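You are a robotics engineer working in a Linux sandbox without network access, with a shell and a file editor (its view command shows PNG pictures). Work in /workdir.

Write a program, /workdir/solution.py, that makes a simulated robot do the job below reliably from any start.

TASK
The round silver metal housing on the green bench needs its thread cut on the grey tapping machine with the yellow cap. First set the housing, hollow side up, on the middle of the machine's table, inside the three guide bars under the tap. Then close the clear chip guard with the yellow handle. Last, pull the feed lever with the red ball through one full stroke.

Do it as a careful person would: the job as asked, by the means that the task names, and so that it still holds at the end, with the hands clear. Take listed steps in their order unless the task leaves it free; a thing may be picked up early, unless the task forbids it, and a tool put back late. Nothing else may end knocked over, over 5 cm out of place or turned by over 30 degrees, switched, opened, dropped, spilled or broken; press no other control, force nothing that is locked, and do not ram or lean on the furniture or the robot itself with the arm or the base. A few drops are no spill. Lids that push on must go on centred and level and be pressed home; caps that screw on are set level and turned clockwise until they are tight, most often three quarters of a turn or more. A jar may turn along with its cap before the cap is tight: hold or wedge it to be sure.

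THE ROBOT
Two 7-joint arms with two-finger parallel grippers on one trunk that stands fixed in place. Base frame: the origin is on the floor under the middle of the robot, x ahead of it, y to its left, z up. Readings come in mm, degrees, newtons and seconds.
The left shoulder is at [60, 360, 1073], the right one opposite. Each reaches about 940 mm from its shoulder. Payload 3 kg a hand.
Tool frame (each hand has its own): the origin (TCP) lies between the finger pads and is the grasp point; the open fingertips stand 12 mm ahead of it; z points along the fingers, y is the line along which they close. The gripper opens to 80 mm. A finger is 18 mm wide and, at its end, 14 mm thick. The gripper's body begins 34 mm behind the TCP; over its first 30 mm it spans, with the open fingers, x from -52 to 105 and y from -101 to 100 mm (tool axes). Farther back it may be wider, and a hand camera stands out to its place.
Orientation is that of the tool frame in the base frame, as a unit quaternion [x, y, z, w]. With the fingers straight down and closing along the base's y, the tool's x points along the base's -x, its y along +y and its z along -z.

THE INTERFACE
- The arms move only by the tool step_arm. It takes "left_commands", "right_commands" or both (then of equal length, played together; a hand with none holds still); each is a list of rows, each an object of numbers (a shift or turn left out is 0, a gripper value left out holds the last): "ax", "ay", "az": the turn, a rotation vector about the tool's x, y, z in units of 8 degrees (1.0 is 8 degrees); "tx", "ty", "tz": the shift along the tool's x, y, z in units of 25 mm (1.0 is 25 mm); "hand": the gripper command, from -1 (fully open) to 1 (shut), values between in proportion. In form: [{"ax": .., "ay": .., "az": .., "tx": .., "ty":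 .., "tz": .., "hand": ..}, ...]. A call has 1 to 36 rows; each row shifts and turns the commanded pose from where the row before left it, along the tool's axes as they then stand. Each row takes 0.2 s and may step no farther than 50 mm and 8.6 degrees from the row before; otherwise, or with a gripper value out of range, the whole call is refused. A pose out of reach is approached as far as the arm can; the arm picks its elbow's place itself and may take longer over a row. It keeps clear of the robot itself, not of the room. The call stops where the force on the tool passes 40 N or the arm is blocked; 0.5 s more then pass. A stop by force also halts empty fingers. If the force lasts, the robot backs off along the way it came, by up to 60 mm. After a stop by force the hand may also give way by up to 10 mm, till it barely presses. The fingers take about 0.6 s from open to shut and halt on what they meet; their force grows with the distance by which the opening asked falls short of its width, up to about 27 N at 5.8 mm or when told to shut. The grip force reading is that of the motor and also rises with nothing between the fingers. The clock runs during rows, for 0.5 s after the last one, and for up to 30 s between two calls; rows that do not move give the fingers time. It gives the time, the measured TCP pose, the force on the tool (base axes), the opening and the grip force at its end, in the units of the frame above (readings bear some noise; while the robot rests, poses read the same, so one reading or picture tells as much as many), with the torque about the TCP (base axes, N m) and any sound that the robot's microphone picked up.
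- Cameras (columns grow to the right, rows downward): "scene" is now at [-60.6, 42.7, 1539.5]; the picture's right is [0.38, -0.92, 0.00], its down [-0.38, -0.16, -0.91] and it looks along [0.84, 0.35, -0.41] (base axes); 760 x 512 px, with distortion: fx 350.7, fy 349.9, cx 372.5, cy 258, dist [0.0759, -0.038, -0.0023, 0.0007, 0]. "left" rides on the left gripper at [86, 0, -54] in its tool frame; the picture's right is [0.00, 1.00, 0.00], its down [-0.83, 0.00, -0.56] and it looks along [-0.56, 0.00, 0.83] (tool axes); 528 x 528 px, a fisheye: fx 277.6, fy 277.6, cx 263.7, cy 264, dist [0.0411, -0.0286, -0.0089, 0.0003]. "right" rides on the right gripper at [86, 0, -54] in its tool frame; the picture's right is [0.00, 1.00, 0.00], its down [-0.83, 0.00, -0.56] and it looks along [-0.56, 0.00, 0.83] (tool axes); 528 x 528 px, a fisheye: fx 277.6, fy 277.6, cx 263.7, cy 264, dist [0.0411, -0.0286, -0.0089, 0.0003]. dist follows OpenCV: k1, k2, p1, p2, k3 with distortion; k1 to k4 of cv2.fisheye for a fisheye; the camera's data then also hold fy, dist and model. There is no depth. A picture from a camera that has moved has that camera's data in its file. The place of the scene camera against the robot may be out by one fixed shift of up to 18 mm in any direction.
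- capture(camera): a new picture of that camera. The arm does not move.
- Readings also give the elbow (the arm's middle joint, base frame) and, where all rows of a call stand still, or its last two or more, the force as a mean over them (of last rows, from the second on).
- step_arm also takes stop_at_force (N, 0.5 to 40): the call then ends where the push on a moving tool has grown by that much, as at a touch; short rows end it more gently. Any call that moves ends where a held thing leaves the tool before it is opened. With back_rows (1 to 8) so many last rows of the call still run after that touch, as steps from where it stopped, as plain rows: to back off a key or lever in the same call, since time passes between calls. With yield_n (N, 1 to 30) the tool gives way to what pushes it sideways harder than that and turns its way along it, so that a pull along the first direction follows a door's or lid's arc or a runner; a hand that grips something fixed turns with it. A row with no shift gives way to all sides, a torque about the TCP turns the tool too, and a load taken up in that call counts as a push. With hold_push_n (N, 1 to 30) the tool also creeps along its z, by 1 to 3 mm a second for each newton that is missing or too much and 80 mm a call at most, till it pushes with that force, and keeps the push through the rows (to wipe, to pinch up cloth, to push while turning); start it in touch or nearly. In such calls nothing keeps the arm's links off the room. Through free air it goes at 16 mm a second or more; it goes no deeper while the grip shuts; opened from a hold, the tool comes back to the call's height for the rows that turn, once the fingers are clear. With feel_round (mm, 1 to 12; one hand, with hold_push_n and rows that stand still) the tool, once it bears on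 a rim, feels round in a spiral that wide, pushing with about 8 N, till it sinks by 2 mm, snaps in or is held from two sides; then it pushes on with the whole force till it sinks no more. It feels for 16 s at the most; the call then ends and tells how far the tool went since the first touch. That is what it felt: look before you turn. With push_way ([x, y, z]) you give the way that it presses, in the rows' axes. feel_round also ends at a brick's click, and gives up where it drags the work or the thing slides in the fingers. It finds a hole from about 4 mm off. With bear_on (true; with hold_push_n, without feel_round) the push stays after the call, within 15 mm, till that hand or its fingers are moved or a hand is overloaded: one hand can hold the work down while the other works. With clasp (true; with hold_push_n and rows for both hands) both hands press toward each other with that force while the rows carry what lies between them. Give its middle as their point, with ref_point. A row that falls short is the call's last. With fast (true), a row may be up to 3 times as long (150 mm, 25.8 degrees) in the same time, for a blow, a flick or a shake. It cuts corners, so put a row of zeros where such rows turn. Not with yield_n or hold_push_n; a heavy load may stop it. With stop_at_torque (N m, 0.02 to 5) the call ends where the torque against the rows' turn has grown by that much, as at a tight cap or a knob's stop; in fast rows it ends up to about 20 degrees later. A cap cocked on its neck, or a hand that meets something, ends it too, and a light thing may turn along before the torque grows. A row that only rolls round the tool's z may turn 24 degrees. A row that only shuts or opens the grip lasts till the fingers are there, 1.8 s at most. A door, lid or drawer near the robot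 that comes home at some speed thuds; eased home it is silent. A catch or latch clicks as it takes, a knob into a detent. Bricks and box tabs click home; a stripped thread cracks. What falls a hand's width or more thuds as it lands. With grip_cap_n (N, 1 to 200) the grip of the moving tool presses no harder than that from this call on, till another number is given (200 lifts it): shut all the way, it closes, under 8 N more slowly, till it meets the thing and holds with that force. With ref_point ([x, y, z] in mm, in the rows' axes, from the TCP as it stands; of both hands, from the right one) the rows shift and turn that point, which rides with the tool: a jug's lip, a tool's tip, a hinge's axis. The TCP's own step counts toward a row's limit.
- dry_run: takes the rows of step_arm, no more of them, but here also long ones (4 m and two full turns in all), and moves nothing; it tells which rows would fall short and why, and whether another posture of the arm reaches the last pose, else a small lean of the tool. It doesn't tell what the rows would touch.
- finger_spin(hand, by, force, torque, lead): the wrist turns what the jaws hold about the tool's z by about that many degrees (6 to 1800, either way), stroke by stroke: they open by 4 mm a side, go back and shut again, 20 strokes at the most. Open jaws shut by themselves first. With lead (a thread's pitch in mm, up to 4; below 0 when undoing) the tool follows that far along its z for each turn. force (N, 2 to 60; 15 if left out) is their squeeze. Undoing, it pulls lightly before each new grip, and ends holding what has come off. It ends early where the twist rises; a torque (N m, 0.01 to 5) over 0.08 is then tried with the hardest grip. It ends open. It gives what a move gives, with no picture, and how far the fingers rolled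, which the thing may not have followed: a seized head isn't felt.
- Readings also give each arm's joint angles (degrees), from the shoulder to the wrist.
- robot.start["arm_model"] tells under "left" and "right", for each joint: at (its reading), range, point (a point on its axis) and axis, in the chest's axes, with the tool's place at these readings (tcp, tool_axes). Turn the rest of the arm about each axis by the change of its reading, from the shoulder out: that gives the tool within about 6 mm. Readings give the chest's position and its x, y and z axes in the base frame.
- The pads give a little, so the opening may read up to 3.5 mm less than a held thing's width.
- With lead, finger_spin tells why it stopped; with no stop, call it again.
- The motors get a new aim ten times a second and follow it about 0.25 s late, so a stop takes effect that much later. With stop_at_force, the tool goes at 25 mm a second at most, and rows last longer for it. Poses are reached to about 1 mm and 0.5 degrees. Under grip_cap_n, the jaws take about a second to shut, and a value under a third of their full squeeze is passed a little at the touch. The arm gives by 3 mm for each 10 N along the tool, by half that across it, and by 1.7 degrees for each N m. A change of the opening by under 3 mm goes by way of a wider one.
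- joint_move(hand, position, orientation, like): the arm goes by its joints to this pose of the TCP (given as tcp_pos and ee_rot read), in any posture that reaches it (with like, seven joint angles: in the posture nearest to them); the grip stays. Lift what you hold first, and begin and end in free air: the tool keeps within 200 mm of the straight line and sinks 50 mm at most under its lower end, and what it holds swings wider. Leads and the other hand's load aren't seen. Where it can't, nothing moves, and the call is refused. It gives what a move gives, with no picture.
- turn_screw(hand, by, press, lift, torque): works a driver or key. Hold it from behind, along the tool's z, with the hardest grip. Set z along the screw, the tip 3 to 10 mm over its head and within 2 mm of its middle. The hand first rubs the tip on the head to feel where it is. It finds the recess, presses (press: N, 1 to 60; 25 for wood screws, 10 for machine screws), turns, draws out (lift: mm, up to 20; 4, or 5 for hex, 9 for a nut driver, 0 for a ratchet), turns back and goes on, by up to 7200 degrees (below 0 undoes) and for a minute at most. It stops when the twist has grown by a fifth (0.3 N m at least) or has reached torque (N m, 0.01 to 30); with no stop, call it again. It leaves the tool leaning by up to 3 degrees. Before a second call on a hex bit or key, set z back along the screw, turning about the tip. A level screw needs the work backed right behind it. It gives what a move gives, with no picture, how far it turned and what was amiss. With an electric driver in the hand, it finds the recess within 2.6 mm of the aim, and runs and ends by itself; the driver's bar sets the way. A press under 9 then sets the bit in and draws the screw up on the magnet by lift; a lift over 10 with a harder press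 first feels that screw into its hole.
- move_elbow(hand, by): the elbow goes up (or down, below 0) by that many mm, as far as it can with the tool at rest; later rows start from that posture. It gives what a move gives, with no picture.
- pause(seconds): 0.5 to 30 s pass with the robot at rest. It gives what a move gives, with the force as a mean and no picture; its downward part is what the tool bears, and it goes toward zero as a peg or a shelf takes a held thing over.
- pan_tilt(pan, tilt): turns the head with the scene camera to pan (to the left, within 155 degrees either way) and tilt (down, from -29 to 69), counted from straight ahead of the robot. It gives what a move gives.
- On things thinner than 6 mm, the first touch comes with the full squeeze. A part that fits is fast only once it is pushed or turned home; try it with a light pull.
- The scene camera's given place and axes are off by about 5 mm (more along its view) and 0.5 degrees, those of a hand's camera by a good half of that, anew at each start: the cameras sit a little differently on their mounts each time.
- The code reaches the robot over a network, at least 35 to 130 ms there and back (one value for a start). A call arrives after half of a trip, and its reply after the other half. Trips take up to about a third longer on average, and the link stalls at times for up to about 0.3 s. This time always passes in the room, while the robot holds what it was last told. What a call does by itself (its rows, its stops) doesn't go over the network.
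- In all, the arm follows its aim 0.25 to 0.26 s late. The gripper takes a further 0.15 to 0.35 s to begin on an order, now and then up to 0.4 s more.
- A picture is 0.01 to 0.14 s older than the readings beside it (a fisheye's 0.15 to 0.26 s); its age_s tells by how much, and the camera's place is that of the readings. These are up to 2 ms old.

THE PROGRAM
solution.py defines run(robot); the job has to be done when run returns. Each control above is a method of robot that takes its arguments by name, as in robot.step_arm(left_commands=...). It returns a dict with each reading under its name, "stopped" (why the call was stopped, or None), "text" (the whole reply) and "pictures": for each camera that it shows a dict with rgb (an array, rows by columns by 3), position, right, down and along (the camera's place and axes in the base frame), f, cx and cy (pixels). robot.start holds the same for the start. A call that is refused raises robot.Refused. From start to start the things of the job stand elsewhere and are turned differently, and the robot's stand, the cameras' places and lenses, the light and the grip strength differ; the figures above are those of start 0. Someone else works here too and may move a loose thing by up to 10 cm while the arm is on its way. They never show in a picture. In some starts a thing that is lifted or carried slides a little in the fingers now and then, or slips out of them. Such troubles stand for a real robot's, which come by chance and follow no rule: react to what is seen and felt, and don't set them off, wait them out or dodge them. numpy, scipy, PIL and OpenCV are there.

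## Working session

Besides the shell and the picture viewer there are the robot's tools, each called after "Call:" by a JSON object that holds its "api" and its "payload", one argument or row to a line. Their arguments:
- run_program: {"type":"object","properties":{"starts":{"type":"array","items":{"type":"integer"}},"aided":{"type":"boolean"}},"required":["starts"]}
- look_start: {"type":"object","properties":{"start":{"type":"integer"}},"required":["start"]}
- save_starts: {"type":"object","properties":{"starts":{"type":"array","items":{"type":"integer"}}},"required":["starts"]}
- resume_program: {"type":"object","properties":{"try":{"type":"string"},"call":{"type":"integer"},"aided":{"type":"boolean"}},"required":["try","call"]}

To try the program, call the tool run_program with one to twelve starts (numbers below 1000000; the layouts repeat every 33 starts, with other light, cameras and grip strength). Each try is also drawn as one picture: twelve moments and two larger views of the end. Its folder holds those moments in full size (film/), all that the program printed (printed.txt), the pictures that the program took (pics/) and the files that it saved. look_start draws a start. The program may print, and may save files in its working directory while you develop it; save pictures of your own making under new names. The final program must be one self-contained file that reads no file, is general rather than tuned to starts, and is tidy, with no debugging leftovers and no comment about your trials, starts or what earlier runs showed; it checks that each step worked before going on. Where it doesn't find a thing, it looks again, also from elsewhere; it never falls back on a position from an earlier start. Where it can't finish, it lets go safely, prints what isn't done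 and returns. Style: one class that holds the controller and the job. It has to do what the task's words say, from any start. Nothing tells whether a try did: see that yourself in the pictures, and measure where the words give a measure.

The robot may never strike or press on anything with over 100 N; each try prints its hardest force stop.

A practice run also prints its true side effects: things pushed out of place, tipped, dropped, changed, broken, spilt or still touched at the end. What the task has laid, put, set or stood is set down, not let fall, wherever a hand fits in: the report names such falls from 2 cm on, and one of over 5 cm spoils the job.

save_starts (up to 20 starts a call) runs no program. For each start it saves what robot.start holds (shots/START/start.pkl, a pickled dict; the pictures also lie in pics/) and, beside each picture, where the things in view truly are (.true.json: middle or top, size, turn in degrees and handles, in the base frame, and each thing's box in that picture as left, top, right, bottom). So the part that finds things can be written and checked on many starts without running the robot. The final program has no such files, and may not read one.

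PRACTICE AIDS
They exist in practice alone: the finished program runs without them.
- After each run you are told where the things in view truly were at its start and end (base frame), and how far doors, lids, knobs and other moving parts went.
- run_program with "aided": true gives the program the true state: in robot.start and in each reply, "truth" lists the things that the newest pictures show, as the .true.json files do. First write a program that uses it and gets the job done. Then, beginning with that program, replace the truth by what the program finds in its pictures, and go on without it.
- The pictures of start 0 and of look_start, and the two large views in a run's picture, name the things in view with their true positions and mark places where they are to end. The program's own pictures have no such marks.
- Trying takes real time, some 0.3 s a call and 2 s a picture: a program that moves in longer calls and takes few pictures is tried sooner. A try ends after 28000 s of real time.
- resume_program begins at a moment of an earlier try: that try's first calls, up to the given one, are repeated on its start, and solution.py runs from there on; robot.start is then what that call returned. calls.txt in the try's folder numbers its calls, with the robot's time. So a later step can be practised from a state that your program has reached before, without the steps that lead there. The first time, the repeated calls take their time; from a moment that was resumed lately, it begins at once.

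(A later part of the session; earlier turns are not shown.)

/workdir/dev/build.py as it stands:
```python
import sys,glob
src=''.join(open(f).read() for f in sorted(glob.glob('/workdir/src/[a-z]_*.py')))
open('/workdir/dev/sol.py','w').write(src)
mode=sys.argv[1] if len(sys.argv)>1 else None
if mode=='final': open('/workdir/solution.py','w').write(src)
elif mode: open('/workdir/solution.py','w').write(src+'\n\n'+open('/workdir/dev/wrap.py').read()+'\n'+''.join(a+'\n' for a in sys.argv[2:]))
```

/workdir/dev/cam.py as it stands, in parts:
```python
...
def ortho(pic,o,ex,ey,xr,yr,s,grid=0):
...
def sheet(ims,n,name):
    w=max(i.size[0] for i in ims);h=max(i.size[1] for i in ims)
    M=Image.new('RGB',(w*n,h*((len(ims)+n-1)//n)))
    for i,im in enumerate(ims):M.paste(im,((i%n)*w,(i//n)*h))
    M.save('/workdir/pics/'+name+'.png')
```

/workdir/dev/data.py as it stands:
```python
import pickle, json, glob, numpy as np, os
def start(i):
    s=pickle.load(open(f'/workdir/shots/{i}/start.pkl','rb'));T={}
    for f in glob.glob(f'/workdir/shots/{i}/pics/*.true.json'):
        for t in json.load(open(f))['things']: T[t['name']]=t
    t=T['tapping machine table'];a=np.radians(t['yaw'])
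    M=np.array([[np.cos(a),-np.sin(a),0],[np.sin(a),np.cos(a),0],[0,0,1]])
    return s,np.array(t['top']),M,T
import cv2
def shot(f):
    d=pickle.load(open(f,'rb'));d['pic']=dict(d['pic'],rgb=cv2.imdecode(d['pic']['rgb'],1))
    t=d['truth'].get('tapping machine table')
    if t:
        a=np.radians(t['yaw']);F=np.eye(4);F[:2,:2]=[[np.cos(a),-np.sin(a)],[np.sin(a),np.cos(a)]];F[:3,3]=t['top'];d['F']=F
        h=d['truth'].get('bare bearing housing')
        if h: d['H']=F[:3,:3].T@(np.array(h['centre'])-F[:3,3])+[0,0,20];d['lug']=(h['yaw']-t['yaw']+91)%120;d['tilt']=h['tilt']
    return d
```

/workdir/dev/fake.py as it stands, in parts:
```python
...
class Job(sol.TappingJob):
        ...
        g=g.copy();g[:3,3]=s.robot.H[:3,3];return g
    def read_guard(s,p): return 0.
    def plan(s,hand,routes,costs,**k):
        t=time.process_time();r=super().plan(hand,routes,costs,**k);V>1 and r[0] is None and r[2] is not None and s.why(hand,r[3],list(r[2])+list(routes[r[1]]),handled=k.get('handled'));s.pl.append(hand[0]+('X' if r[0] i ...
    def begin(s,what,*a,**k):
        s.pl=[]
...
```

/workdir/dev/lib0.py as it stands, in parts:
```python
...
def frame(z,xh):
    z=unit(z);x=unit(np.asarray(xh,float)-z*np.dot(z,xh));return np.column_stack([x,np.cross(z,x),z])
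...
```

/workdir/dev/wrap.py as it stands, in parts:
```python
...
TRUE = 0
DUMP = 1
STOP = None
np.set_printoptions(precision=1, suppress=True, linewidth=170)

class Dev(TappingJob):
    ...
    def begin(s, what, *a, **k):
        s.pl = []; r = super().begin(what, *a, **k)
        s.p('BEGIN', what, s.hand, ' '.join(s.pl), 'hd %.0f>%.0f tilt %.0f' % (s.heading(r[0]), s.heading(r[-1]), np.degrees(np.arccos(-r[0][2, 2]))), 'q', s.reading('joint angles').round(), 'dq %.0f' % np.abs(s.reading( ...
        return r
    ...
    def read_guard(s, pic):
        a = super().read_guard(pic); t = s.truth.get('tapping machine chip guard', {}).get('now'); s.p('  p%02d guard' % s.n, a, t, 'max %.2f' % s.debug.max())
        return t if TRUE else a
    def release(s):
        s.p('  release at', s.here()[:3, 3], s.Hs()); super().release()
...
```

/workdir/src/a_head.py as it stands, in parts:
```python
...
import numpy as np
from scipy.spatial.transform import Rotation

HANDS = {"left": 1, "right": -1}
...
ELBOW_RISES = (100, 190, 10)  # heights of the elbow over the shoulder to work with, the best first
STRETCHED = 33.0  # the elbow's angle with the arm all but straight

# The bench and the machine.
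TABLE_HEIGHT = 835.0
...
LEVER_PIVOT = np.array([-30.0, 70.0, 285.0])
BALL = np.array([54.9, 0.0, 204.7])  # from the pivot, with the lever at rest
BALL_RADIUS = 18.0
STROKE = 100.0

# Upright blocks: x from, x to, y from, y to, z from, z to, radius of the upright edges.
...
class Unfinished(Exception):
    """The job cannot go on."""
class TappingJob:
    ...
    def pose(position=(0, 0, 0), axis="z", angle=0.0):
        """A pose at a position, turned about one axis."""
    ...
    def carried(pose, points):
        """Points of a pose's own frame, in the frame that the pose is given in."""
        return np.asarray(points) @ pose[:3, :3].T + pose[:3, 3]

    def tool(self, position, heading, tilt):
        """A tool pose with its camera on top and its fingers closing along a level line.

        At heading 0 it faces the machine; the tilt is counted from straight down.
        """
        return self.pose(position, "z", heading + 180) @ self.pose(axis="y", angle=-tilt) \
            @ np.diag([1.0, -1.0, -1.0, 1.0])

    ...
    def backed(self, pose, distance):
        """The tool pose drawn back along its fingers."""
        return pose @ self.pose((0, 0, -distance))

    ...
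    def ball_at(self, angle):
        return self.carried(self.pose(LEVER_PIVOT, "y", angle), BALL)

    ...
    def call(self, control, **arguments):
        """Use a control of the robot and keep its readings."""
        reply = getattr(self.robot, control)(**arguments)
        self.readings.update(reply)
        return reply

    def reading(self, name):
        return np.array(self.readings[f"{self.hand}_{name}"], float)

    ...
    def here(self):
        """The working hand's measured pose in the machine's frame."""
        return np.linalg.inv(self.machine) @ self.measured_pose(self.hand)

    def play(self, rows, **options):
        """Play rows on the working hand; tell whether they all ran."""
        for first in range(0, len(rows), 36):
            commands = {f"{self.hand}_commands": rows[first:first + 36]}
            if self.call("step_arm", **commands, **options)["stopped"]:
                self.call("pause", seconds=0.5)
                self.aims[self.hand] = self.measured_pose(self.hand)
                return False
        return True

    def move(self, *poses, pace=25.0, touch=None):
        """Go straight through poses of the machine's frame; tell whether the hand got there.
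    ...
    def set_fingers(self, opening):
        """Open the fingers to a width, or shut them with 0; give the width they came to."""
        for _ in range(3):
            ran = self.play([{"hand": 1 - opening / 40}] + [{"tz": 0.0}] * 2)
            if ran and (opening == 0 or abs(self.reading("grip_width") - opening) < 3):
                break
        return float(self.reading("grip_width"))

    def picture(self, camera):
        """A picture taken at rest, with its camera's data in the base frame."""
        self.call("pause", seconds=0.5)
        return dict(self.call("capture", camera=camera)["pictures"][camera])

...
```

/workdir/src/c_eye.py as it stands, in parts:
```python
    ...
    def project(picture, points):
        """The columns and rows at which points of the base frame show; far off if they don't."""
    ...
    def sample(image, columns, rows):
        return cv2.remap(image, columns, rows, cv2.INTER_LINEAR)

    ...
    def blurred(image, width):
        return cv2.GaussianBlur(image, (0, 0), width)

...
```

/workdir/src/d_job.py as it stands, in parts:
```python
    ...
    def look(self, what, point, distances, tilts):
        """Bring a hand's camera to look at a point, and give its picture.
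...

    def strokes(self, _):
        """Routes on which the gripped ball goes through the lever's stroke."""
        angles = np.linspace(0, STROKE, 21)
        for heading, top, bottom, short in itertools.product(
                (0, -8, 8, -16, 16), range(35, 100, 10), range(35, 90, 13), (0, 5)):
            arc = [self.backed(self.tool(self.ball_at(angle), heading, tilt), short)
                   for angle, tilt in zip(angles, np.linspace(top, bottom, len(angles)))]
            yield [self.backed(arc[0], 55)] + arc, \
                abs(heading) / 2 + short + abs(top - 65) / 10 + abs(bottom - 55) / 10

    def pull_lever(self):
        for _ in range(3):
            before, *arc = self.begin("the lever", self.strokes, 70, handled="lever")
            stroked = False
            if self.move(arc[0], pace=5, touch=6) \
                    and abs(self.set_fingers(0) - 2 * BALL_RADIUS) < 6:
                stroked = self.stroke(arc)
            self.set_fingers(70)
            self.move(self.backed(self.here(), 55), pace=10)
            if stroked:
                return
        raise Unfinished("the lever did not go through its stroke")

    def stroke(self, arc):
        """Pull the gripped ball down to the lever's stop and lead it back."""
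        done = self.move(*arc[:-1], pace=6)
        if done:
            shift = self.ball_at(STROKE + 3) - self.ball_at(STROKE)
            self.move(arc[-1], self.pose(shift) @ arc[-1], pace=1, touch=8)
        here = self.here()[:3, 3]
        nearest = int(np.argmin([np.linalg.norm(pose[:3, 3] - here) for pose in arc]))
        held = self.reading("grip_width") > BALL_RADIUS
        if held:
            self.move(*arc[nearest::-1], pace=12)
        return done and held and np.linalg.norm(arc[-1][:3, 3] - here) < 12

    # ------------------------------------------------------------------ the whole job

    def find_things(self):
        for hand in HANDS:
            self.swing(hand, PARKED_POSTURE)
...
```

```bash
cd /workdir/dev && python3 -c "
from data import *
d=shot('../runs/009_start1/p23.pkl')
for k,v in d['truth'].items(): print(k,{a:b for a,b in v.items() if a not in('name',)})
"; cat ../runs/011_start1/log.txt; cat ../runs/010_start1/log.txt; cat ../runs/011_start1/printed.txt
```

```text
bare bearing housing {'centre': [874.0, 150.0, 855.0], 'size': [114.0, 114.0, 40.0], 'yaw': -36.0, 'tilt': 0, 'foot_top_z': [835.0, 875.0]}
tapping machine table {'top': [875.0, 150.0, 835.0], 'size': [126.0, 126.0], 'yaw': -180.0}
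tapping machine chip guard {'centre': [805.0, 150.0, 1006.0], 'handles': [[781.0, 150.0, 980.0]], 'moves': 'turns', 'axis': [0.0, 1.0, 0.0], 'pivot': [813.0, 150.0, 1065.0], 'now': -0.0, 'shut_open': [0.0, 100.0]}
tapping machine feed lever {'centre': [798.0, 80.0, 1092.0], 'handles': [[721.0, 80.0, 1072.0]], 'moves': 'turns', 'axis': [0.0, -1.0, 0.0], 'pivot': [905.0, 80.0, 1120.0], 'now': 89.6, 'shut_open': [0.0, 100.0]}
blow-off cabinet power switch {'centre': [752.0, -355.0, 1138.0], 'handles': [[745.0, -355.0, 1138.0]], 'moves': 'turns', 'axis': [1.0, 0.0, 0.0], 'pivot': [765.0, -355.0, 1138.0], 'now': 0.0, 'shut_open': [0.0, 90.0]}
tapping machine power switch {'centre': [832.0, 313.0, 1107.0], 'handles': [[825.0, 313.0, 1107.0]], 'moves': 'turns', 'axis': [1.0, 0.0, 0.0], 'pivot': [845.0, 313.0, 1107.0], 'now': 90.0, 'shut_open': [0.0, 90.0]}
tapping machine quill {'centre': [875.0, 150.0, 1000.0], 'moves': 'slides', 'axis': [0.0, 0.0, -1.0], 'now': 75.1, 'shut_open': [0.0, 85.0]}
tapping machine tap {'centre': [875.0, 150.0, 908.0], 'moves': 'turns', 'axis': [0.0, 0.0, -1.0], 'pivot': [875.0, 150.0, 895.0], 'now': 111230.3, 'shut_open': [0.0, 360.0]}
varnished stator {'centre': [826.0, 410.0, 832.0], 'size': [102.0, 102.0, 64.0], 'yaw': -161.0, 'tilt': 0, 'foot_top_z': [800.0, 864.0]}
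blow-off cabinet door {'centre': [753.0, -447.0, 951.0], 'handles': [[709.0, -285.0, 951.0]], 'moves': 'turns', 'axis': [0.0, 0.0, 1.0], 'pivot': [745.0, -640.0, 804.0], 'now': 0.0, 'shut_open': [0.0, 105.0]}
wedge box {'centre': [1065.0, 20.0, 1576.0], 'size': [100.0, 70.0, 40.0], 'yaw': -90.0, 'tilt': 0, 'foot_top_z': [1556.0, 1596.0]}
varnish tin {'centre': [1075.0, 190.0, 1591.0], 'size': [84.0, 84.0, 70.0], 'yaw': 94.0, 'tilt': 0, 'foot_top_z': [1556.0, 1626.0]}
  3 p01 1 193.6 [172.9  70.  227.5] [-3.8  2.1  5.8] {'feed lever': 89.5, 'quill': 75.0, 'tap': 98725.5}
  6 p02 2 196.1 [172.9  70.  227.5] [-3.4  1.9  3.5] {'feed lever': 89.5, 'quill': 75.0, 'tap': 98725.5}
  9 p03 3 198.5 [172.9  70.  227.3] [-3.5  1.9  8.5] {'feed lever': 89.6, 'quill': 75.0, 'tap': 98725.5}
 12 p04 4 200.9 [172.9  70.  227.3] [-2.5  1.8  8.1] {'feed lever': 89.6, 'quill': 75.0, 'tap': 98725.5}
 15 p05 5 203.4 [172.8  70.2 227.1] [-3.5  2.8 12.5] {'feed lever': 89.6, 'quill': 75.1, 'tap': 98725.5}
 18 p06 6 205.8 [172.8  70.2 227.1] [-4.   3.  12.6] {'feed lever': 89.6, 'quill': 75.1, 'tap': 98725.5}
 21 p07 7 208.2 [172.8  70.2 227.1] [-0.4  1.5 13.7] {'feed lever': 89.6, 'quill': 75.1, 'tap': 98725.5}
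 24 p08 8 212.5 [172.6  70.2 226.6] [ 2.8 -1.3 24.2] {'feed lever': 89.8, 'quill': 75.2, 'tap': 98725.5}
 27 p09 relax 215.9 [172.8  70.2 227.2] [-2.9  2.7 10.1] {'feed lever': 89.6, 'quill': 75.1, 'tap': 98725.5}
 30 p10 wait 219.7 [172.8  70.2 227.2] [-4.5  2.5 10.1] {'feed lever': 89.6, 'quill': 75.1, 'tap': 98725.5}
 33 p11 wait 223.6 [172.9  70.2 227.2] [-3.8  2.3 10.3] {'feed lever': 89.6, 'quill': 75.1, 'tap': 98725.5}
 36 p12 wait 227.4 [172.9  70.2 227.2] [-3.5  2.4 10. ] {'feed lever': 89.6, 'quill': 75.1, 'tap': 98725.5}
 39 p13 wait 231.4 [172.9  70.2 227.2] [-3.7  2.3 10.3] {'feed lever': 89.6, 'quill': 75.1, 'tap': 98725.5}
 42 p14 wait 235.2 [172.9  70.2 227.2] [-2.8  3.1  9. ] {'feed lever': 89.6, 'quill': 75.1, 'tap': 98725.5}
 48 swing left [ 1.8  1.1  0.1 -0.1 -0.8  0.8  1.3] 256.9
 50 p15 off 258.0 [ 515.  -247.3  538.2] [-0.   0.1 -0.3] {'feed lever': -0.0, 'quill': 0.0, 'tap': 98725.5}
 53 p16 wait 271.8 [ 515.  -247.3  538.2] [-0.4 -0.4  0. ] {'feed lever': -0.0, 'quill': 0.0, 'tap': 98725.5}
 56 p17 wait 285.6 [ 515.  -247.3  538.2] [ 0.6 -0.2  0.4] {'feed lever': -0.0, 'quill': 0.0, 'tap': 98725.5}
  4 p01 65 171.6 [176.8  70.  314.1] [-2.8  3.6  1.6] {'chip guard': -0.0, 'feed lever': 65.6, 'quill': 55.0, 'tap': 60871.0} trueH [ 1.  0. 40.] lug 116 tilt 0
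  7 p02 70 174.7 [179.   69.9 295.3] [-5.3  4.   2. ] {'chip guard': -0.0, 'feed lever': 70.9, 'quill': 59.4, 'tap': 66396.0} trueH [ 1.  0. 40.] lug 116 tilt 0
 10 p03 75 177.8 [179.4  70.  277.7] [-8.6  5.2  3.2] {'chip guard': -0.0, 'feed lever': 75.7, 'quill': 63.4, 'tap': 71848.9} trueH [ 1.  0. 40.] lug 116 tilt 0
 13 p04 80 180.8 [178.5  70.  259.6] [-4.8  4.1  3.4] {'chip guard': -0.0, 'feed lever': 80.6, 'quill': 67.6, 'tap': 77301.9} trueH [ 1.  0. 40.] lug 116 tilt 0
 16 p05 84 183.6 [176.7  70.1 245.6] [-7.4  6.   4.2] {'chip guard': -0.0, 'feed lever': 84.5, 'quill': 70.8, 'tap': 82395.0} trueH [ 1.  0. 40.] lug 116 tilt 0
 19 p06 88 186.4 [173.7  70.  231.8] [-5.6  5.7  3.4] {'chip guard': -0.0, 'feed lever': 88.3, 'quill': 74.0, 'tap': 87488.0} trueH [ 1.  0. 40.] lug 116 tilt 0
 20   STOP stopped in row 9 (left hand): the force on the tool changed  (array([173.1,  70.1, 228. ]), array([-2.1,  1.9,  3.1]))
 23 p07 touch 191.3 [173.   70.1 227.7] [-6.2  3.1  3.6] {'chip guard': -0.0, 'feed lever': 89.4, 'quill': 74.9, 'tap': 95284.6} trueH [ 1.  0. 40.] lug 116 tilt 0
 26 p08 wait 196.1 [173.   70.1 227.7] [-6.1  2.8  3.8] {'chip guard': -0.0, 'feed lever': 89.4, 'quill': 74.9, 'tap': 103977.0} trueH [ 1.  0. 40.] lug 116 tilt 0
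 29 p09 wait 201.2 [173.   70.1 227.7] [-5.7  4.4  3.2] {'chip guard': -0.0, 'feed lever': 89.4, 'quill': 74.9, 'tap': 112993.3} trueH [ 1.  0. 40.] lug 116 tilt 0
 32 p10 wait 206.0 [173.   70.1 227.7] [-6.5  2.9  4.1] {'chip guard': -0.0, 'feed lever': 89.4, 'quill': 74.9, 'tap': 121667.6} trueH [ 1.  0. 40.] lug 116 tilt 0
 35 p11 wait 210.8 [173.   70.1 227.7] [-5.7  4.   4.1] {'chip guard': -0.0, 'feed lever': 89.4, 'quill': 74.9, 'tap': 130378.0} trueH [ 1.  0. 40.] lug 116 tilt 0
 38 p12 50 216.2 [161.7  70.1 365.4] [-3.1  3.4 -0.4] {'chip guard': -0.0, 'feed lever': 50.9, 'quill': 42.6, 'tap': 140096.1} trueH [ 1.  0. 40.] lug 116 tilt 0
 41 p13 0 222.2 [ 25.1  69.9 481.5] [-0.3  3.3  1.2] {'chip guard': -0.0, 'feed lever': 0.2, 'quill': 0.2, 'tap': 150876.1} trueH [ 1.  0. 40.] lug 116 tilt 0
 45 p14 off 226.4 [ 77.5  68.  491. ] [-0.1 -0.4  0.5] {'chip guard': -0.0, 'feed lever': -0.0, 'quill': 0.0, 'tap': 158470.7} trueH [ 1.  0. 40.] lug 116 tilt 0
 48 p15 wait 234.2 [ 77.5  68.  491. ] [-0.   0.6  0. ] {'chip guard': -0.0, 'feed lever': -0.0, 'quill': 0.0, 'tap': 172562.0} trueH [ 1.  0. 40.] lug 116 tilt 0
 51 p16 wait 242.1 [ 77.5  68.  491. ] [ 0.4  0.1 -0.3] {'chip guard': -0.0, 'feed lever': -0.0, 'quill': 0.0, 'tap': 186671.4} trueH [ 1.  0. 40.] lug 116 tilt 0
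 54 p17 wait 249.9 [ 77.5  68.  491. ] [-0.1 -0.4  0.1] {'chip guard': -0.0, 'feed lever': -0.0, 'quill': 0.0, 'tap': 200762.7} trueH [ 1.  0. 40.] lug 116 tilt 0
 57 p18 wait 257.8 [ 77.5  68.  491. ] [-0.3 -0.1  0.8] {'chip guard': -0.0, 'feed lever': -0.0, 'quill': 0.0, 'tap': 214890.0} trueH [ 1.  0. 40.] lug 116 tilt 0
```

```bash
cd /workdir/dev && python3 -c "
from data import *
for i in range(15,24):
    d=shot('../runs/009_start1/p%02d.pkl'%i);T=d['truth']
    print(i,d['who'],d['camera'],d['readings']['time_s'],[T[k]['now'] for k in ('tapping machine tap','tapping machine quill','tapping machine feed lever','tapping machine chip guard') if k in T], d['H'], d['readings']['left_ft_force'])
"; sed -n '105,160p' ../runs/009_start1/calls.txt | cut -c1-150; grep -n -A22 "def stroke" ../runs/009_start1/solution.py | tail -26
```

```text
15 find_housing left 112.8 [0.0, -0.0, -0.0, 100.0] [ 1.0000000e+00 -1.2246468e-16  4.0000000e+01] [0.4, 0.6, -1.0]
16 shut_guard left 145.1 [11740.3, 0.0, -0.0, -0.0] [ 1.0000000e+00 -1.2246468e-16  4.0000000e+01] [-0.5, 0.5, -0.3]
17 stroke scene 177.7 [70499.2, 40.6, 48.5, -0.0] [ 1.0000000e+00 -1.2246468e-16  4.0000000e+01] [-6.2, 1.0, 5.8]
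18 stroke left 179.0 [72730.8, 40.7, 48.5, -0.0] [ 1.0000000e+00 -1.2246468e-16  4.0000000e+01] [-5.7, 2.0, 5.2]
19 stroke scene 196.2 [101788.6, 75.0, 89.6, -0.0] [ 1.0000000e+00 -1.2246468e-16  4.0000000e+01] [-1.1, 1.9, 4.5]
20 stroke left 197.4 [103458.3, 75.0, 89.6, -0.0] [ 1.0000000e+00 -1.2246468e-16  4.0000000e+01] [-1.1, 1.0, 4.4]
21 stroke scene 202.5 [110562.9, 75.0, 89.5, -0.0] [ 1.0000000e+00 -1.2246468e-16  4.0000000e+01] [-5.9, 6.3, 2.7]
22 stroke scene 206.0 [111230.1, 75.1, 89.6, -0.0] [ 1.0000000e+00 -1.2246468e-16  4.0000000e+01] [-4.3, 4.2, 7.5]
23 stroke left 207.2 [111230.3, 75.1, 89.6, -0.0] [ 1.0000000e+00 -1.2246468e-16  4.0000000e+01] [-3.9, 3.8, 6.8]
105 201.4 s pause
106 202.5 s pause
107 202.6 s capture
108 203.8 s step_arm
109 204.9 s pause
110 206.0 s pause
111 206.1 s capture
112 207.2 s pause
113 207.3 s capture
114 210.2 s step_arm
115 212.2 s step_arm
116 216.1 s step_arm
117 218.6 s joint_move
1092-    # ------------------------------------------------------------------ the whole job
1093-
1094-    def find_things(self):
1095-        for hand in HANDS:
1096-            self.swing(hand, PARKED_POSTURE)
1097-        self.survey()
1098-        self.hand = min(HANDS, key=lambda hand: np.linalg.norm(
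1099-            self.shoulder(hand) - self.housing[:3, 3] / 4))
1100-        self.find_table()
1101-
--
1224:def stroke(s, arc):
1225-    for k, pose in enumerate(arc):
1226-        if k % 2: continue
1227-        ok = s.move(*arc[max(k-1,0):k+1], pace=6); s.call('pause', seconds=0.5)
1228-        s.p('lever', k*5, ok, s.here()[:3,3], s.machine[:3,:3].T @ s.reading('ft_force'), s.reading('grip_width'), s.truth['tapping machine feed lever']['now'])
1229-        if k in (10, 20): s.picture('scene'); s.picture(s.hand)
1230-    for a in (1, 2, 3, 4):
1231-        ok = s.move(s.pose(s.ball_at(100+a)-s.ball_at(100)) @ arc[-1], pace=1, touch=15); s.call('pause', seconds=0.5)
1232-        s.p('lever', 100+a, ok, s.here()[:3,3], s.machine[:3,:3].T @ s.reading('ft_force'), s.reading('grip_width'), s.truth['tapping machine feed lever']['now'])
1233-        if not ok: break
1234-    s.picture('scene')
1235-    s.move(*arc[::-1], pace=12); s.picture('scene'); s.picture(s.hand)
1236-    s.p('back', s.here()[:3,3], s.machine[:3,:3].T @ s.reading('ft_force'), s.truth['tapping machine feed lever']['now'])
1237-    return True
1238-Dev.stroke = stroke
```

```bash
cd /workdir/dev && ls ../runs/009_start1/film ../runs/011_start1/film; python3 -c "
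from cam import *
from data import *
import glob
ims=[]
for run,ids in (('009_start1',(17,19,21,22)),('010_start1',(1,7,11,17)),('011_start1',(1,2,3,4,5,9,14,15,16,17))):
  for i in ids:
    d=shot('../runs/%s/p%02d.pkl'%(run,i));F=np.diag([-1.,-1,1,1]);F[:3,3]=(875,150,835)
    im=ortho(d['pic'],F[:3,3]+30*F[:3,0],F[:3,1],[0,0,1],(-270,-50),(280,350),1.6);ImageDraw.Draw(im).text((2,96),run[:3]+' p%d %.1f'%(i,d['readings']['time_s']),fill='yellow');ims.append(im)
sheet(ims,4,'panel')
"
```

```text
../runs/009_start1/film:
00_0s.png
01_12s.png
02_33s.png
03_50s.png
04_72s.png
05_89s.png
06_99s.png
07_123s.png
08_152s.png
09_178s.png
10_203s.png
11_219s.png

../runs/011_start1/film:
00_157s.png
01_177s.png
02_194s.png
03_199s.png
04_203s.png
05_208s.png
06_220s.png
07_228s.png
08_235s.png
09_258s.png
10_272s.png
11_286s.png
```

View /workdir/pics/panel.png

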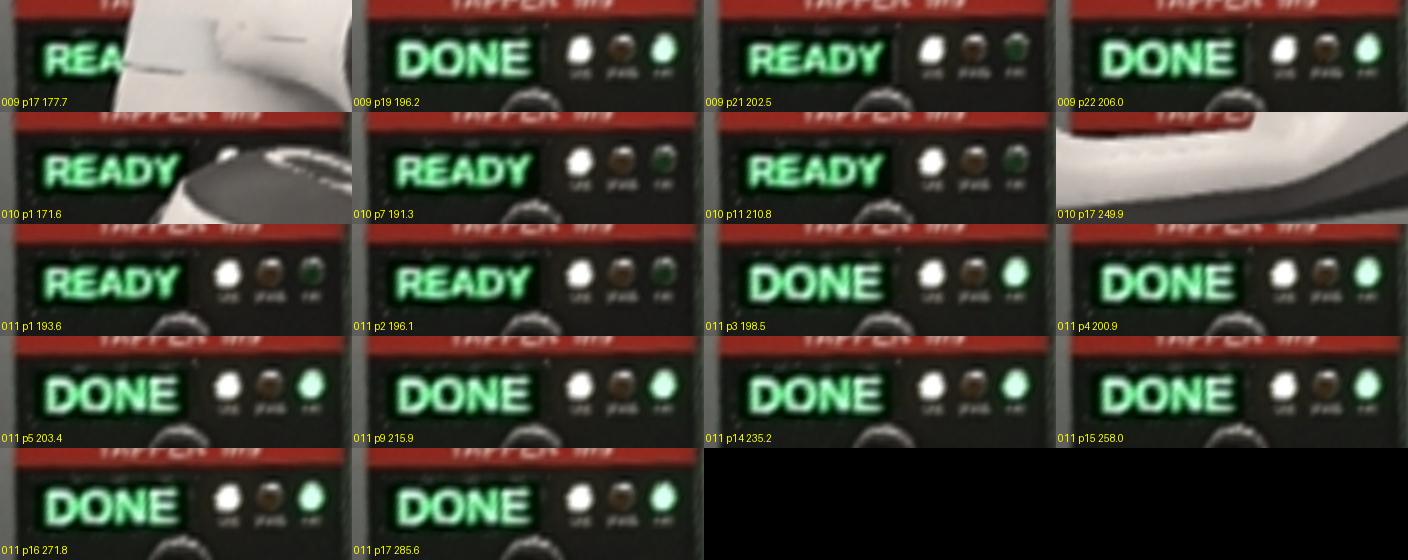

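View /workdir/runs/009_start1/film.png

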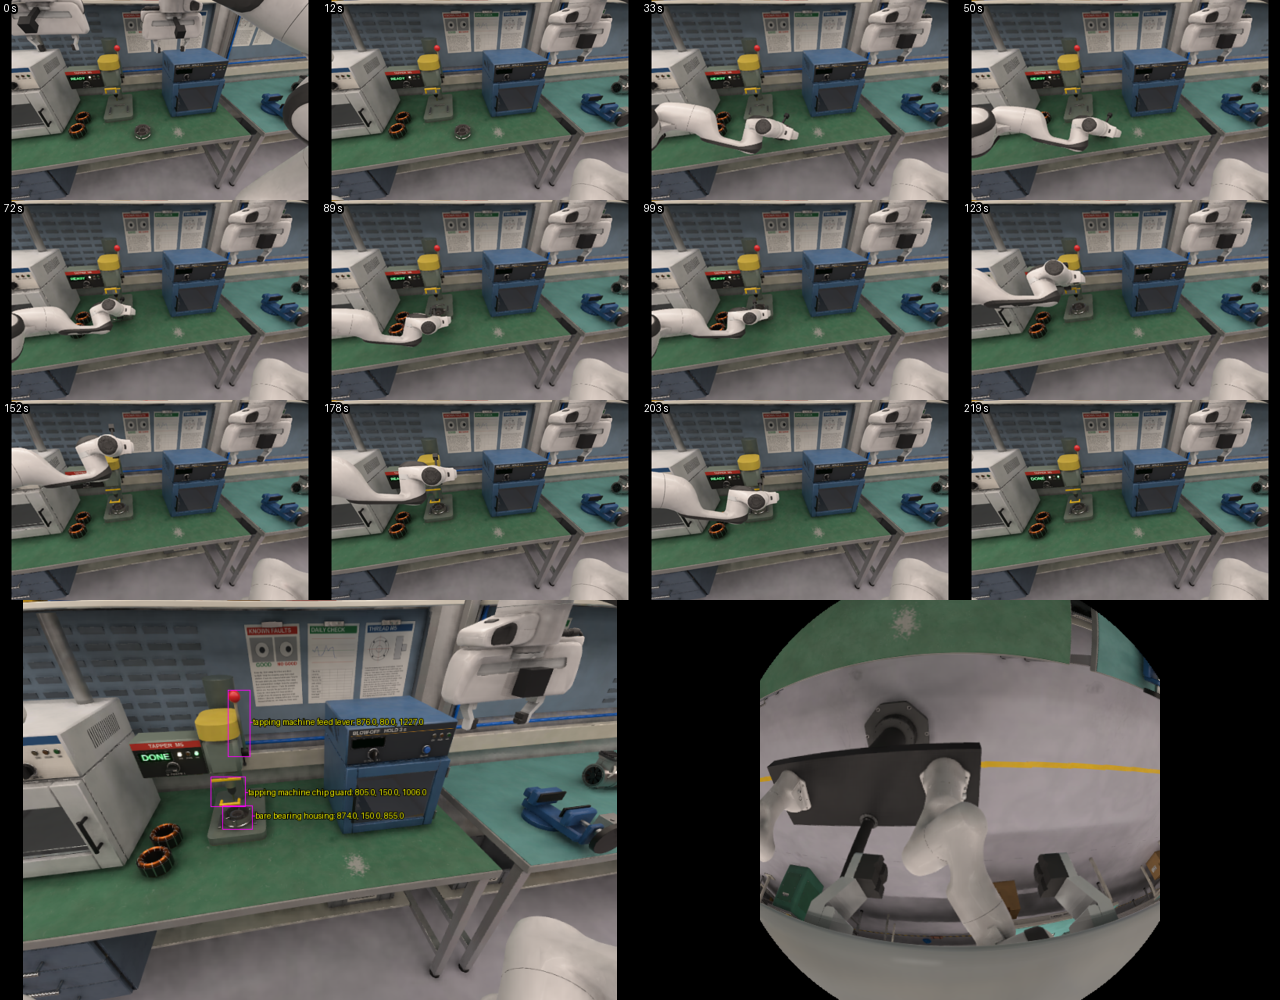

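```bash
cd /workdir && python3 - <<'E'
import re
p='src/d_job.py';s=open(p).read()
a=s.index('    def strokes(self, _):');b=s.index('    # ------------------------------------------------------------------ the whole job')
new='''    def strokes(self, _):
        """Routes on which the gripped ball goes through the lever's stroke."""
        for heading, top, bottom, short in itertools.product(
                (0, -8, 8, -16, 16), range(35, 100, 10), range(35, 90, 13), (0, 5)):
            arc = [self.backed(self.tool(self.ball_at(angle), heading, tilt), short)
                   for angle, tilt in zip(STROKE, np.linspace(top, bottom, len(STROKE)))]
            yield [self.backed(arc[0], 55)] + arc, \\
                abs(heading) / 2 + short + abs(top - 65) / 10 + abs(bottom - 55) / 10

    def stroke(self, arc, press):
        """Pull the gripped ball down until the tap bears on the housing, and lead it back.

        The hand gives way to the sides as it goes. Tells whether the lever got to its end.
        """
        rotations = Slerp(STROKE, Rotation.from_matrix(np.array(arc)[:, :3, :3]))
        offset = np.linalg.inv(arc[0]) @ self.pose(self.ball_at(0))
        way, given, angle, pressed = [], self.force() / STIFFNESS, 0.0, False
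        while not pressed and angle < STROKE[-1] - 1 and self.reading("grip_width") > BALL_RADIUS:
            free = angle < FREE_STROKE
            angles = angle + (np.linspace(0, FREE_STROKE / 5, 5)[1:] if free else np.array([0.8]))
            poses = np.array([self.pose(self.ball_at(step) + given) for step in angles])
            poses[:, :3, :3] = rotations(angles).as_matrix()
            poses = poses @ self.pose(-offset[:3, 3])
            if not self.move(*poses, pace=8 if free else 1.5):
                break
            way += list(poses)
            angle, force = angles[-1], self.force()
            along = np.cross((0, 1, 0), self.ball_at(angle) - LEVER_PIVOT) / np.linalg.norm(BALL)
            given = given + (force - along * (force @ along)) / STIFFNESS
            pressed = -force @ along > press
        if self.reading("grip_width") > BALL_RADIUS:
            self.call("pause", seconds=3)
            self.move(*way[::-1], arc[0], pace=12)
        return pressed and not free

    def thread_is_cut(self):
        """Look whether the machine's OK lamp is lit."""
        for distances in ((250, 210, 300), (340, 380, 290)):
            lit = self.read_lamp(self.look("the lamps", OK_LAMP, distances, (85, 75, 95, 65)))
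            if lit is not None:
                return lit
        raise Unfinished("the machine's lamps were not made out")

    def pull_lever(self):
        for press in PRESSES:
            _, *arc = self.begin("the lever", self.strokes, 70, handled="lever")
            stroked = False
            if self.move(arc[0], pace=5, touch=6) \\
                    and abs(self.set_fingers(0) - 2 * BALL_RADIUS) < 8:
                stroked = self.stroke(arc, press)
            self.set_fingers(70)
            self.move(self.backed(self.here(), 55), pace=10)
            if stroked and self.thread_is_cut():
                return
        raise Unfinished("the machine did not take a full stroke of the lever")

'''
s=s[:a]+new+s[b:]
open(p,'w').write(s)
p='src/a_head.py';s=open(p).read()
s=s.replace('STROKE = 100.0\n','''STROKE = np.linspace(0, 96, 17)  # the tap meets the housing a little short of the end
FREE_STROKE = 80.0
PRESSES = (15, 19, 23)  # newtons on the ball at the stroke's end, try by try
ON_LAMP = np.array([30.0, -136.0, 316.0])
OK_LAMP = np.array([30.0, -81.0, 316.0])
''')
s=s.replace("import Rotation\n","import Rotation, Slerp\n")
s=s.replace("STRETCHED = 33.0  # the elbow's angle with the arm all but straight\n","STRETCHED = 33.0  # the elbow's angle with the arm all but straight\nSTIFFNESS = 7.0  # of the arm, in newtons for each mm\n")
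s=s.replace('''    def play(self, rows''','''    def force(self):
        """The force on the working hand at rest, in the machine's frame."""
        self.call("pause", seconds=0.5)
        return self.machine[:3, :3].T @ self.reading("ft_force")

    def play(self, rows''')
open(p,'w').write(s)
p='src/c_eye.py';s=open(p).read()
s+='''
    def read_lamp(self, picture):
        """Whether the OK lamp shines like the power lamp beside it; None if that doesn't show."""
        green = self.blurred(picture["rgb"][..., 1].astype(np.float32), 1.5)
        window = np.array(list(itertools.product([0], range(-12, 13, 2), range(-12, 13, 2))))
        power, ok = self.sample(green, *self.project(picture, self.carried(
            self.machine, np.array([ON_LAMP + window, OK_LAMP + window]))))
        self.debug = power.max(), np.median(power), ok.max(), np.median(ok)
        if power.max() < max(2 * np.median(power), 120):
            return None
        return ok.max() > 0.7 * power.max()
'''
open(p,'w').write(s)
p='dev/wrap.py';s=open(p).read()
s=s.replace('''    def release(s):''','''    def read_lamp(s, pic):
        a = super().read_lamp(pic); s.p('  p%02d lamp' % s.n, a, np.array(s.debug)); return a
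    def force(s):
        f = super().force()
        if FORCES: s.p('  force', f, s.here()[:3, 3], s.reading('grip_width'), s.truth.get('tapping machine feed lever', {}).get('now'))
        return f
    def release(s):''').replace('DUMP = 1\n','DUMP = 1\nFORCES = 1\n')
open(p,'w').write(s)
p='dev/fake.py';s=open(p).read()
s=s.replace("    def read_guard(s,p): return 0.\n","    def read_guard(s,p): return 0.\n    def read_lamp(s,p): return True\n    def force(s): return np.array([0,0,20.*(s.here()[2,3]<226)])\n")
open(p,'w').write(s)
E
python3 dev/build.py dev "TRUE=1" && cd dev && python3 fake.py v 1 2>&1 | tail -12
```

```text
a view of the table left ['l28/2'] [234.  45. 157.] hd 13 13 tilt 78 [ -36.   42.   74.  131. -137.   81.  -52.]
a view of the housing left ['l30/0'] [297. 159. 122.] hd -17 -17 tilt 34 [ -36.   55.   80.  121.  -99.   53. -101.]
the housing left ['l9/14'] [122.  40.  73.] hd -34 -14 tilt 41 [ -31.   62.   70.  121. -122.   40. -101.]
  move failed None [98. 45. 34.] goal [98. 45. 23.] [ -33.   72.   64.   93. -107.   31. -128.]
the housing on the table left ['l19/0'] [82.  0. 72.] hd -0 -0 tilt 56 [ -45.   58.   69.  120. -138.   52.  -74.]
the guard left ['l8/0'] [147.  -0. 190.] hd -0 -0 tilt 50 [ -45.   36.   75.  103.  -88.   41. -108.]
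the lever left ['l29/2'] [168.  70. 209.] hd -0 -0 tilt 75 [ -29.   35.   73.   81. -103.   43. -103.]
a view of the lamps left ['l29/0'] [178. -93. 383.] hd -5 -5 tilt 85 [ -89.   23.  104.  120. -151.   27.  -48.]
The housing is on the table, the guard is shut and the lever was pulled.
1  [  16.   67.    7. -151.][ 72. 141.] 
```

Call:
{"api": "run_program", "payload": {
  "starts": [0,2,3,4,7,16],
  "aided": true
}}

```text
start 0: the program ran to its end; ended at 305 s after 128 calls; force stops 0; side effects: none; picture: runs/012_start0/film.png
truly, at the start (base frame, mm): bare bearing housing middle [767.0, 63.0, 820.0], turned -4.0 degrees; tapping machine table top [866.0, 442.0, 835.0], turned -135.0 degrees; tapping machine chip guard middle [782.0, 358.0, 1083.0], turned to 100.0 degrees (shut 0.0, open 100.0); tapping machine feed lever middle [916.0, 394.0, 1227.0], turned to -0.0 degrees (shut 0.0, open 100.0)
truly, at the end (base frame, mm): bare bearing housing middle [867.0, 442.0, 855.0], turned -18.0 degrees; tapping machine table top [866.0, 442.0, 835.0], turned -135.0 degrees; tapping machine chip guard middle [817.0, 393.0, 1006.0], turned to -0.0 degrees (shut 0.0, open 100.0); tapping machine feed lever middle [916.0, 394.0, 1227.0], turned to -0.0 degrees (shut 0.0, open 100.0); varnish oven temp dial middle [422.0, 684.0, 1178.0], turned to 0.0 degrees (shut 0.0, open 270.0)
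truly, parts that move: tapping machine chip guard turns from 0 (shut) to 100 (open) degrees: 100 at the start, -0 to 100 on the way, -0 at the end; tapping machine feed lever turns from 0 (shut) to 100 (open) degrees: -0 at the start, -0 to 89.7 on the way, -0 at the end; varnish oven temp dial turns from 0 (shut) to 270 (open) degrees: 0 at the start, 0 to 0 on the way, 0 at the end; tapping machine power switch turns from 0 (shut) to 90 (open) degrees: 90 at the start, 90 to 90 on the way, 90 at the end; tapping machine quill slides from 0 (shut) to 85 (open) mm: -0 at the start, -0 to 75.2 on the way, 0 at the end; tapping machine tap turns from 0 (shut) to 360 (open) degrees: 0 at the start, 0 to 174920 on the way, 174920 at the end; blow-off cabinet power switch turns from 0 (shut) to 90 (open) degrees: 0 at the start, 0 to 0 on the way, 0 at the end
The housing is on the table, the guard is shut and the lever was pulled.

start 2: the program ran to its end; ended at 49 s after 14 calls; force stops 0; side effects: none; picture: runs/012_start2/film.png
truly, at the start (base frame, mm): bare bearing housing middle [384.0, -472.0, 820.0], turned 174.0 degrees; tapping machine table top [619.0, -619.0, 835.0], turned 135.0 degrees; tapping machine chip guard middle [535.0, -535.0, 1083.0], turned to 100.0 degrees (shut 0.0, open 100.0); tapping machine feed lever middle [570.0, -669.0, 1227.0], turned to -0.0 degrees (shut 0.0, open 100.0)
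truly, at the end (base frame, mm): bare bearing housing middle [384.0, -472.0, 820.0], turned 174.0 degrees; tapping machine table top [619.0, -619.0, 835.0], turned 135.0 degrees; tapping machine chip guard middle [535.0, -535.0, 1083.0], turned to 100.0 degrees (shut 0.0, open 100.0); tapping machine feed lever middle [570.0, -669.0, 1227.0], turned to -0.0 degrees (shut 0.0, open 100.0); tapping machine power switch middle [704.0, -473.0, 1107.0], turned to 90.0 degrees (shut 0.0, open 90.0)
truly, parts that move: tapping machine chip guard turns from 0 (shut) to 100 (open) degrees: 100 at the start, 100 to 100 on the way, 100 at the end; tapping machine feed lever turns from 0 (shut) to 100 (open) degrees: -0 at the start, -0 to -0 on the way, -0 at the end; tapping machine power switch turns from 0 (shut) to 90 (open) degrees: 90 at the start, 90 to 90 on the way, 90 at the end; tapping machine quill slides from 0 (shut) to 85 (open) mm: -0 at the start, -0 to -0 on the way, -0 at the end; tapping machine tap turns from 0 (shut) to 360 (open) degrees: 0 at the start, 0 to 0 on the way, 0 at the end; varnish oven temp dial turns from 0 (shut) to 270 (open) degrees: 0 at the start, 0 to 0 on the way, 0 at the end
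Not done: setting the housing on the table, closing the guard, pulling the lever (the arm was held up on its way to the housing).

start 3: the program ran to its end; ended at 271 s after 124 calls; force stops 0; side effects: none; picture: runs/012_start3/film.png
truly, at the start (base frame, mm): bare bearing housing middle [721.0, -58.0, 820.0], turned -179.0 degrees; tapping machine table top [925.0, 50.0, 835.0], turned 180.0 degrees; tapping machine chip guard middle [806.0, 50.0, 1083.0], turned to 100.0 degrees (shut 0.0, open 100.0); tapping machine feed lever middle [926.0, -20.0, 1227.0], turned to -0.0 degrees (shut 0.0, open 100.0)
truly, at the end (base frame, mm): bare bearing housing middle [926.0, 49.0, 855.0], turned -171.0 degrees; tapping machine chip guard middle [855.0, 50.0, 1006.0], turned to -0.0 degrees (shut 0.0, open 100.0); tapping machine feed lever middle [926.0, -20.0, 1227.0], turned to -0.0 degrees (shut 0.0, open 100.0)
truly, parts that move: tapping machine chip guard turns from 0 (shut) to 100 (open) degrees: 100 at the start, -0 to 100 on the way, -0 at the end; tapping machine feed lever turns from 0 (shut) to 100 (open) degrees: -0 at the start, -0 to 89.7 on the way, -0 at the end; tapping machine power switch turns from 0 (shut) to 90 (open) degrees: 90 at the start, 90 to 90 on the way, 90 at the end; tapping machine quill slides from 0 (shut) to 85 (open) mm: -0 at the start, -0 to 75.2 on the way, 0 at the end; tapping machine tap turns from 0 (shut) to 360 (open) degrees: 0 at the start, 0 to 197870 on the way, 197870 at the end; blow-off cabinet power switch turns from 0 (shut) to 90 (open) degrees: 0 at the start, 0 to 0 on the way, 0 at the end; varnish oven temp dial turns from 0 (shut) to 270 (open) degrees: 0 at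 the start, 0 to 0 on the way, 0 at the end
The housing is on the table, the guard is shut and the lever was pulled.

start 4: the program ran to its end; ended at 256 s after 120 calls; force stops 0; side effects: none; picture: runs/012_start4/film.png
truly, at the start (base frame, mm): bare bearing housing middle [611.0, -292.0, 820.0], turned 48.0 degrees; tapping machine table top [875.0, -50.0, 835.0], turned -180.0 degrees; tapping machine chip guard middle [756.0, -50.0, 1083.0], turned to 100.0 degrees (shut 0.0, open 100.0); tapping machine feed lever middle [876.0, -120.0, 1227.0], turned to -0.0 degrees (shut 0.0, open 100.0)
truly, at the end (base frame, mm): bare bearing housing middle [875.0, -51.0, 855.0], turned 100.0 degrees; tapping machine table top [875.0, -50.0, 835.0], turned -180.0 degrees; tapping machine chip guard middle [805.0, -50.0, 1006.0], turned to -0.0 degrees (shut 0.0, open 100.0); tapping machine feed lever middle [876.0, -120.0, 1227.0], turned to -0.0 degrees (shut 0.0, open 100.0); varnish oven temp dial middle [732.0, 435.0, 1178.0], turned to 0.0 degrees (shut 0.0, open 270.0)
truly, parts that move: tapping machine chip guard turns from 0 (shut) to 100 (open) degrees: 100 at the start, -0 to 100 on the way, -0 at the end; tapping machine feed lever turns from 0 (shut) to 100 (open) degrees: -0 at the start, -0 to 89.7 on the way, -0 at the end; varnish oven temp dial turns from 0 (shut) to 270 (open) degrees: 0 at the start, 0 to 0 on the way, 0 at the end; tapping machine quill slides from 0 (shut) to 85 (open) mm: -0 at the start, -0 to 75.2 on the way, 0 at the end; tapping machine power switch turns from 0 (shut) to 90 (open) degrees: 90 at the start, 90 to 90 on the way, 90 at the end; tapping machine tap turns from 0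 (shut) to 360 (open) degrees: 0 at the start, 0 to 170239 on the way, 170239 at the end; blow-off cabinet power switch turns from 0 (shut) to 90 (open) degrees: 0 at the start, 0 to 0 on the way, 0 at the end; blow-off cabinet door turns from 0 (shut) to 105 (open) degrees: 0 at the start, 0 to 0 on the way, 0 at the end
The housing is on the table, the guard is shut and the lever was pulled.

start 7: the program ran to its end; ended at 349 s after 167 calls; force stops 0; side effects: none; picture: runs/012_start7/film.png
truly, at the start (base frame, mm): bare bearing housing middle [588.0, -302.0, 820.0], turned -101.0 degrees; tapping machine table top [925.0, -200.0, 835.0], turned -180.0 degrees; tapping machine chip guard middle [806.0, -200.0, 1083.0], turned to 100.0 degrees (shut 0.0, open 100.0); tapping machine feed lever middle [926.0, -270.0, 1227.0], turned to -0.0 degrees (shut 0.0, open 100.0)
truly, at the end (base frame, mm): bare bearing housing middle [924.0, -201.0, 855.0], turned -136.0 degrees; tapping machine table top [925.0, -200.0, 835.0], turned -180.0 degrees; tapping machine chip guard middle [855.0, -200.0, 1006.0], turned to -0.0 degrees (shut 0.0, open 100.0); tapping machine feed lever middle [926.0, -270.0, 1227.0], turned to -0.0 degrees (shut 0.0, open 100.0)
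truly, parts that move: tapping machine chip guard turns from 0 (shut) to 100 (open) degrees: 100 at the start, -0 to 100 on the way, -0 at the end; tapping machine feed lever turns from 0 (shut) to 100 (open) degrees: -0 at the start, -0 to 89.7 on the way, -0 at the end; tapping machine quill slides from 0 (shut) to 85 (open) mm: -0 at the start, -0 to 75.1 on the way, 0 at the end; tapping machine power switch turns from 0 (shut) to 90 (open) degrees: 90 at the start, 90 to 90 on the way, 90 at the end; tapping machine tap turns from 0 (shut) to 360 (open) degrees: 0 at the start, 0 to 164332 on the way, 164332 at the end; varnish oven temp dial turns from 0 (shut) to 270 (open) degrees: 0 at the start, 0 to 0 on the way, 0 at the end; blow-off cabinet power switch turns from 0 (shut) to 90 (open) degrees: 0 at the start, 0 to 0 on the way, 0 at the end
The housing is on the table, the guard is shut and the lever was pulled.

start 16: the program ran to its end; ended at 331 s after 174 calls; force stops 1, the hardest at 43 N; side effects: none; picture: runs/012_start16/film.png
truly, at the start (base frame, mm): bare bearing housing middle [687.0, -309.0, 820.0], turned 177.0 degrees; tapping machine table top [925.0, -100.0, 835.0], turned -180.0 degrees; tapping machine chip guard middle [806.0, -100.0, 1083.0], turned to 100.0 degrees (shut 0.0, open 100.0); tapping machine feed lever middle [926.0, -170.0, 1227.0], turned to -0.0 degrees (shut 0.0, open 100.0)
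truly, at the end (base frame, mm): bare bearing housing middle [925.0, -101.0, 855.0], turned -171.0 degrees; tapping machine table top [925.0, -100.0, 835.0], turned -180.0 degrees; tapping machine chip guard middle [855.0, -100.0, 1006.0], turned to -0.0 degrees (shut 0.0, open 100.0); tapping machine feed lever middle [926.0, -170.0, 1227.0], turned to -0.0 degrees (shut 0.0, open 100.0)
truly, parts that move: tapping machine chip guard turns from 0 (shut) to 100 (open) degrees: 100 at the start, -0 to 100 on the way, -0 at the end; tapping machine feed lever turns from 0 (shut) to 100 (open) degrees: -0 at the start, -0 to 89.9 on the way, -0 at the end; tapping machine quill slides from 0 (shut) to 85 (open) mm: -0 at the start, -0 to 75.3 on the way, 0 at the end; tapping machine power switch turns from 0 (shut) to 90 (open) degrees: 90 at the start, 90 to 90 on the way, 90 at the end; tapping machine tap turns from 0 (shut) to 360 (open) degrees: 0 at the start, 0 to 291851 on the way, 291851 at the end; blow-off cabinet power switch turns from 0 (shut) to 90 (open) degrees: 0 at the start, 0 to 0 on the way, 0 at the end; blow-off cabinet door turns from 0 (shut) to 105 (open) degrees: 0 at the start, 0 to 0 on the way, 0 at the end; varnish oven temp dial turns from 0 (shut) to 270 (open) degrees: 0 at the start, 0 to 0 on the way, 0 at the end
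The housing is on the table, the guard is shut and the lever was pulled.
```

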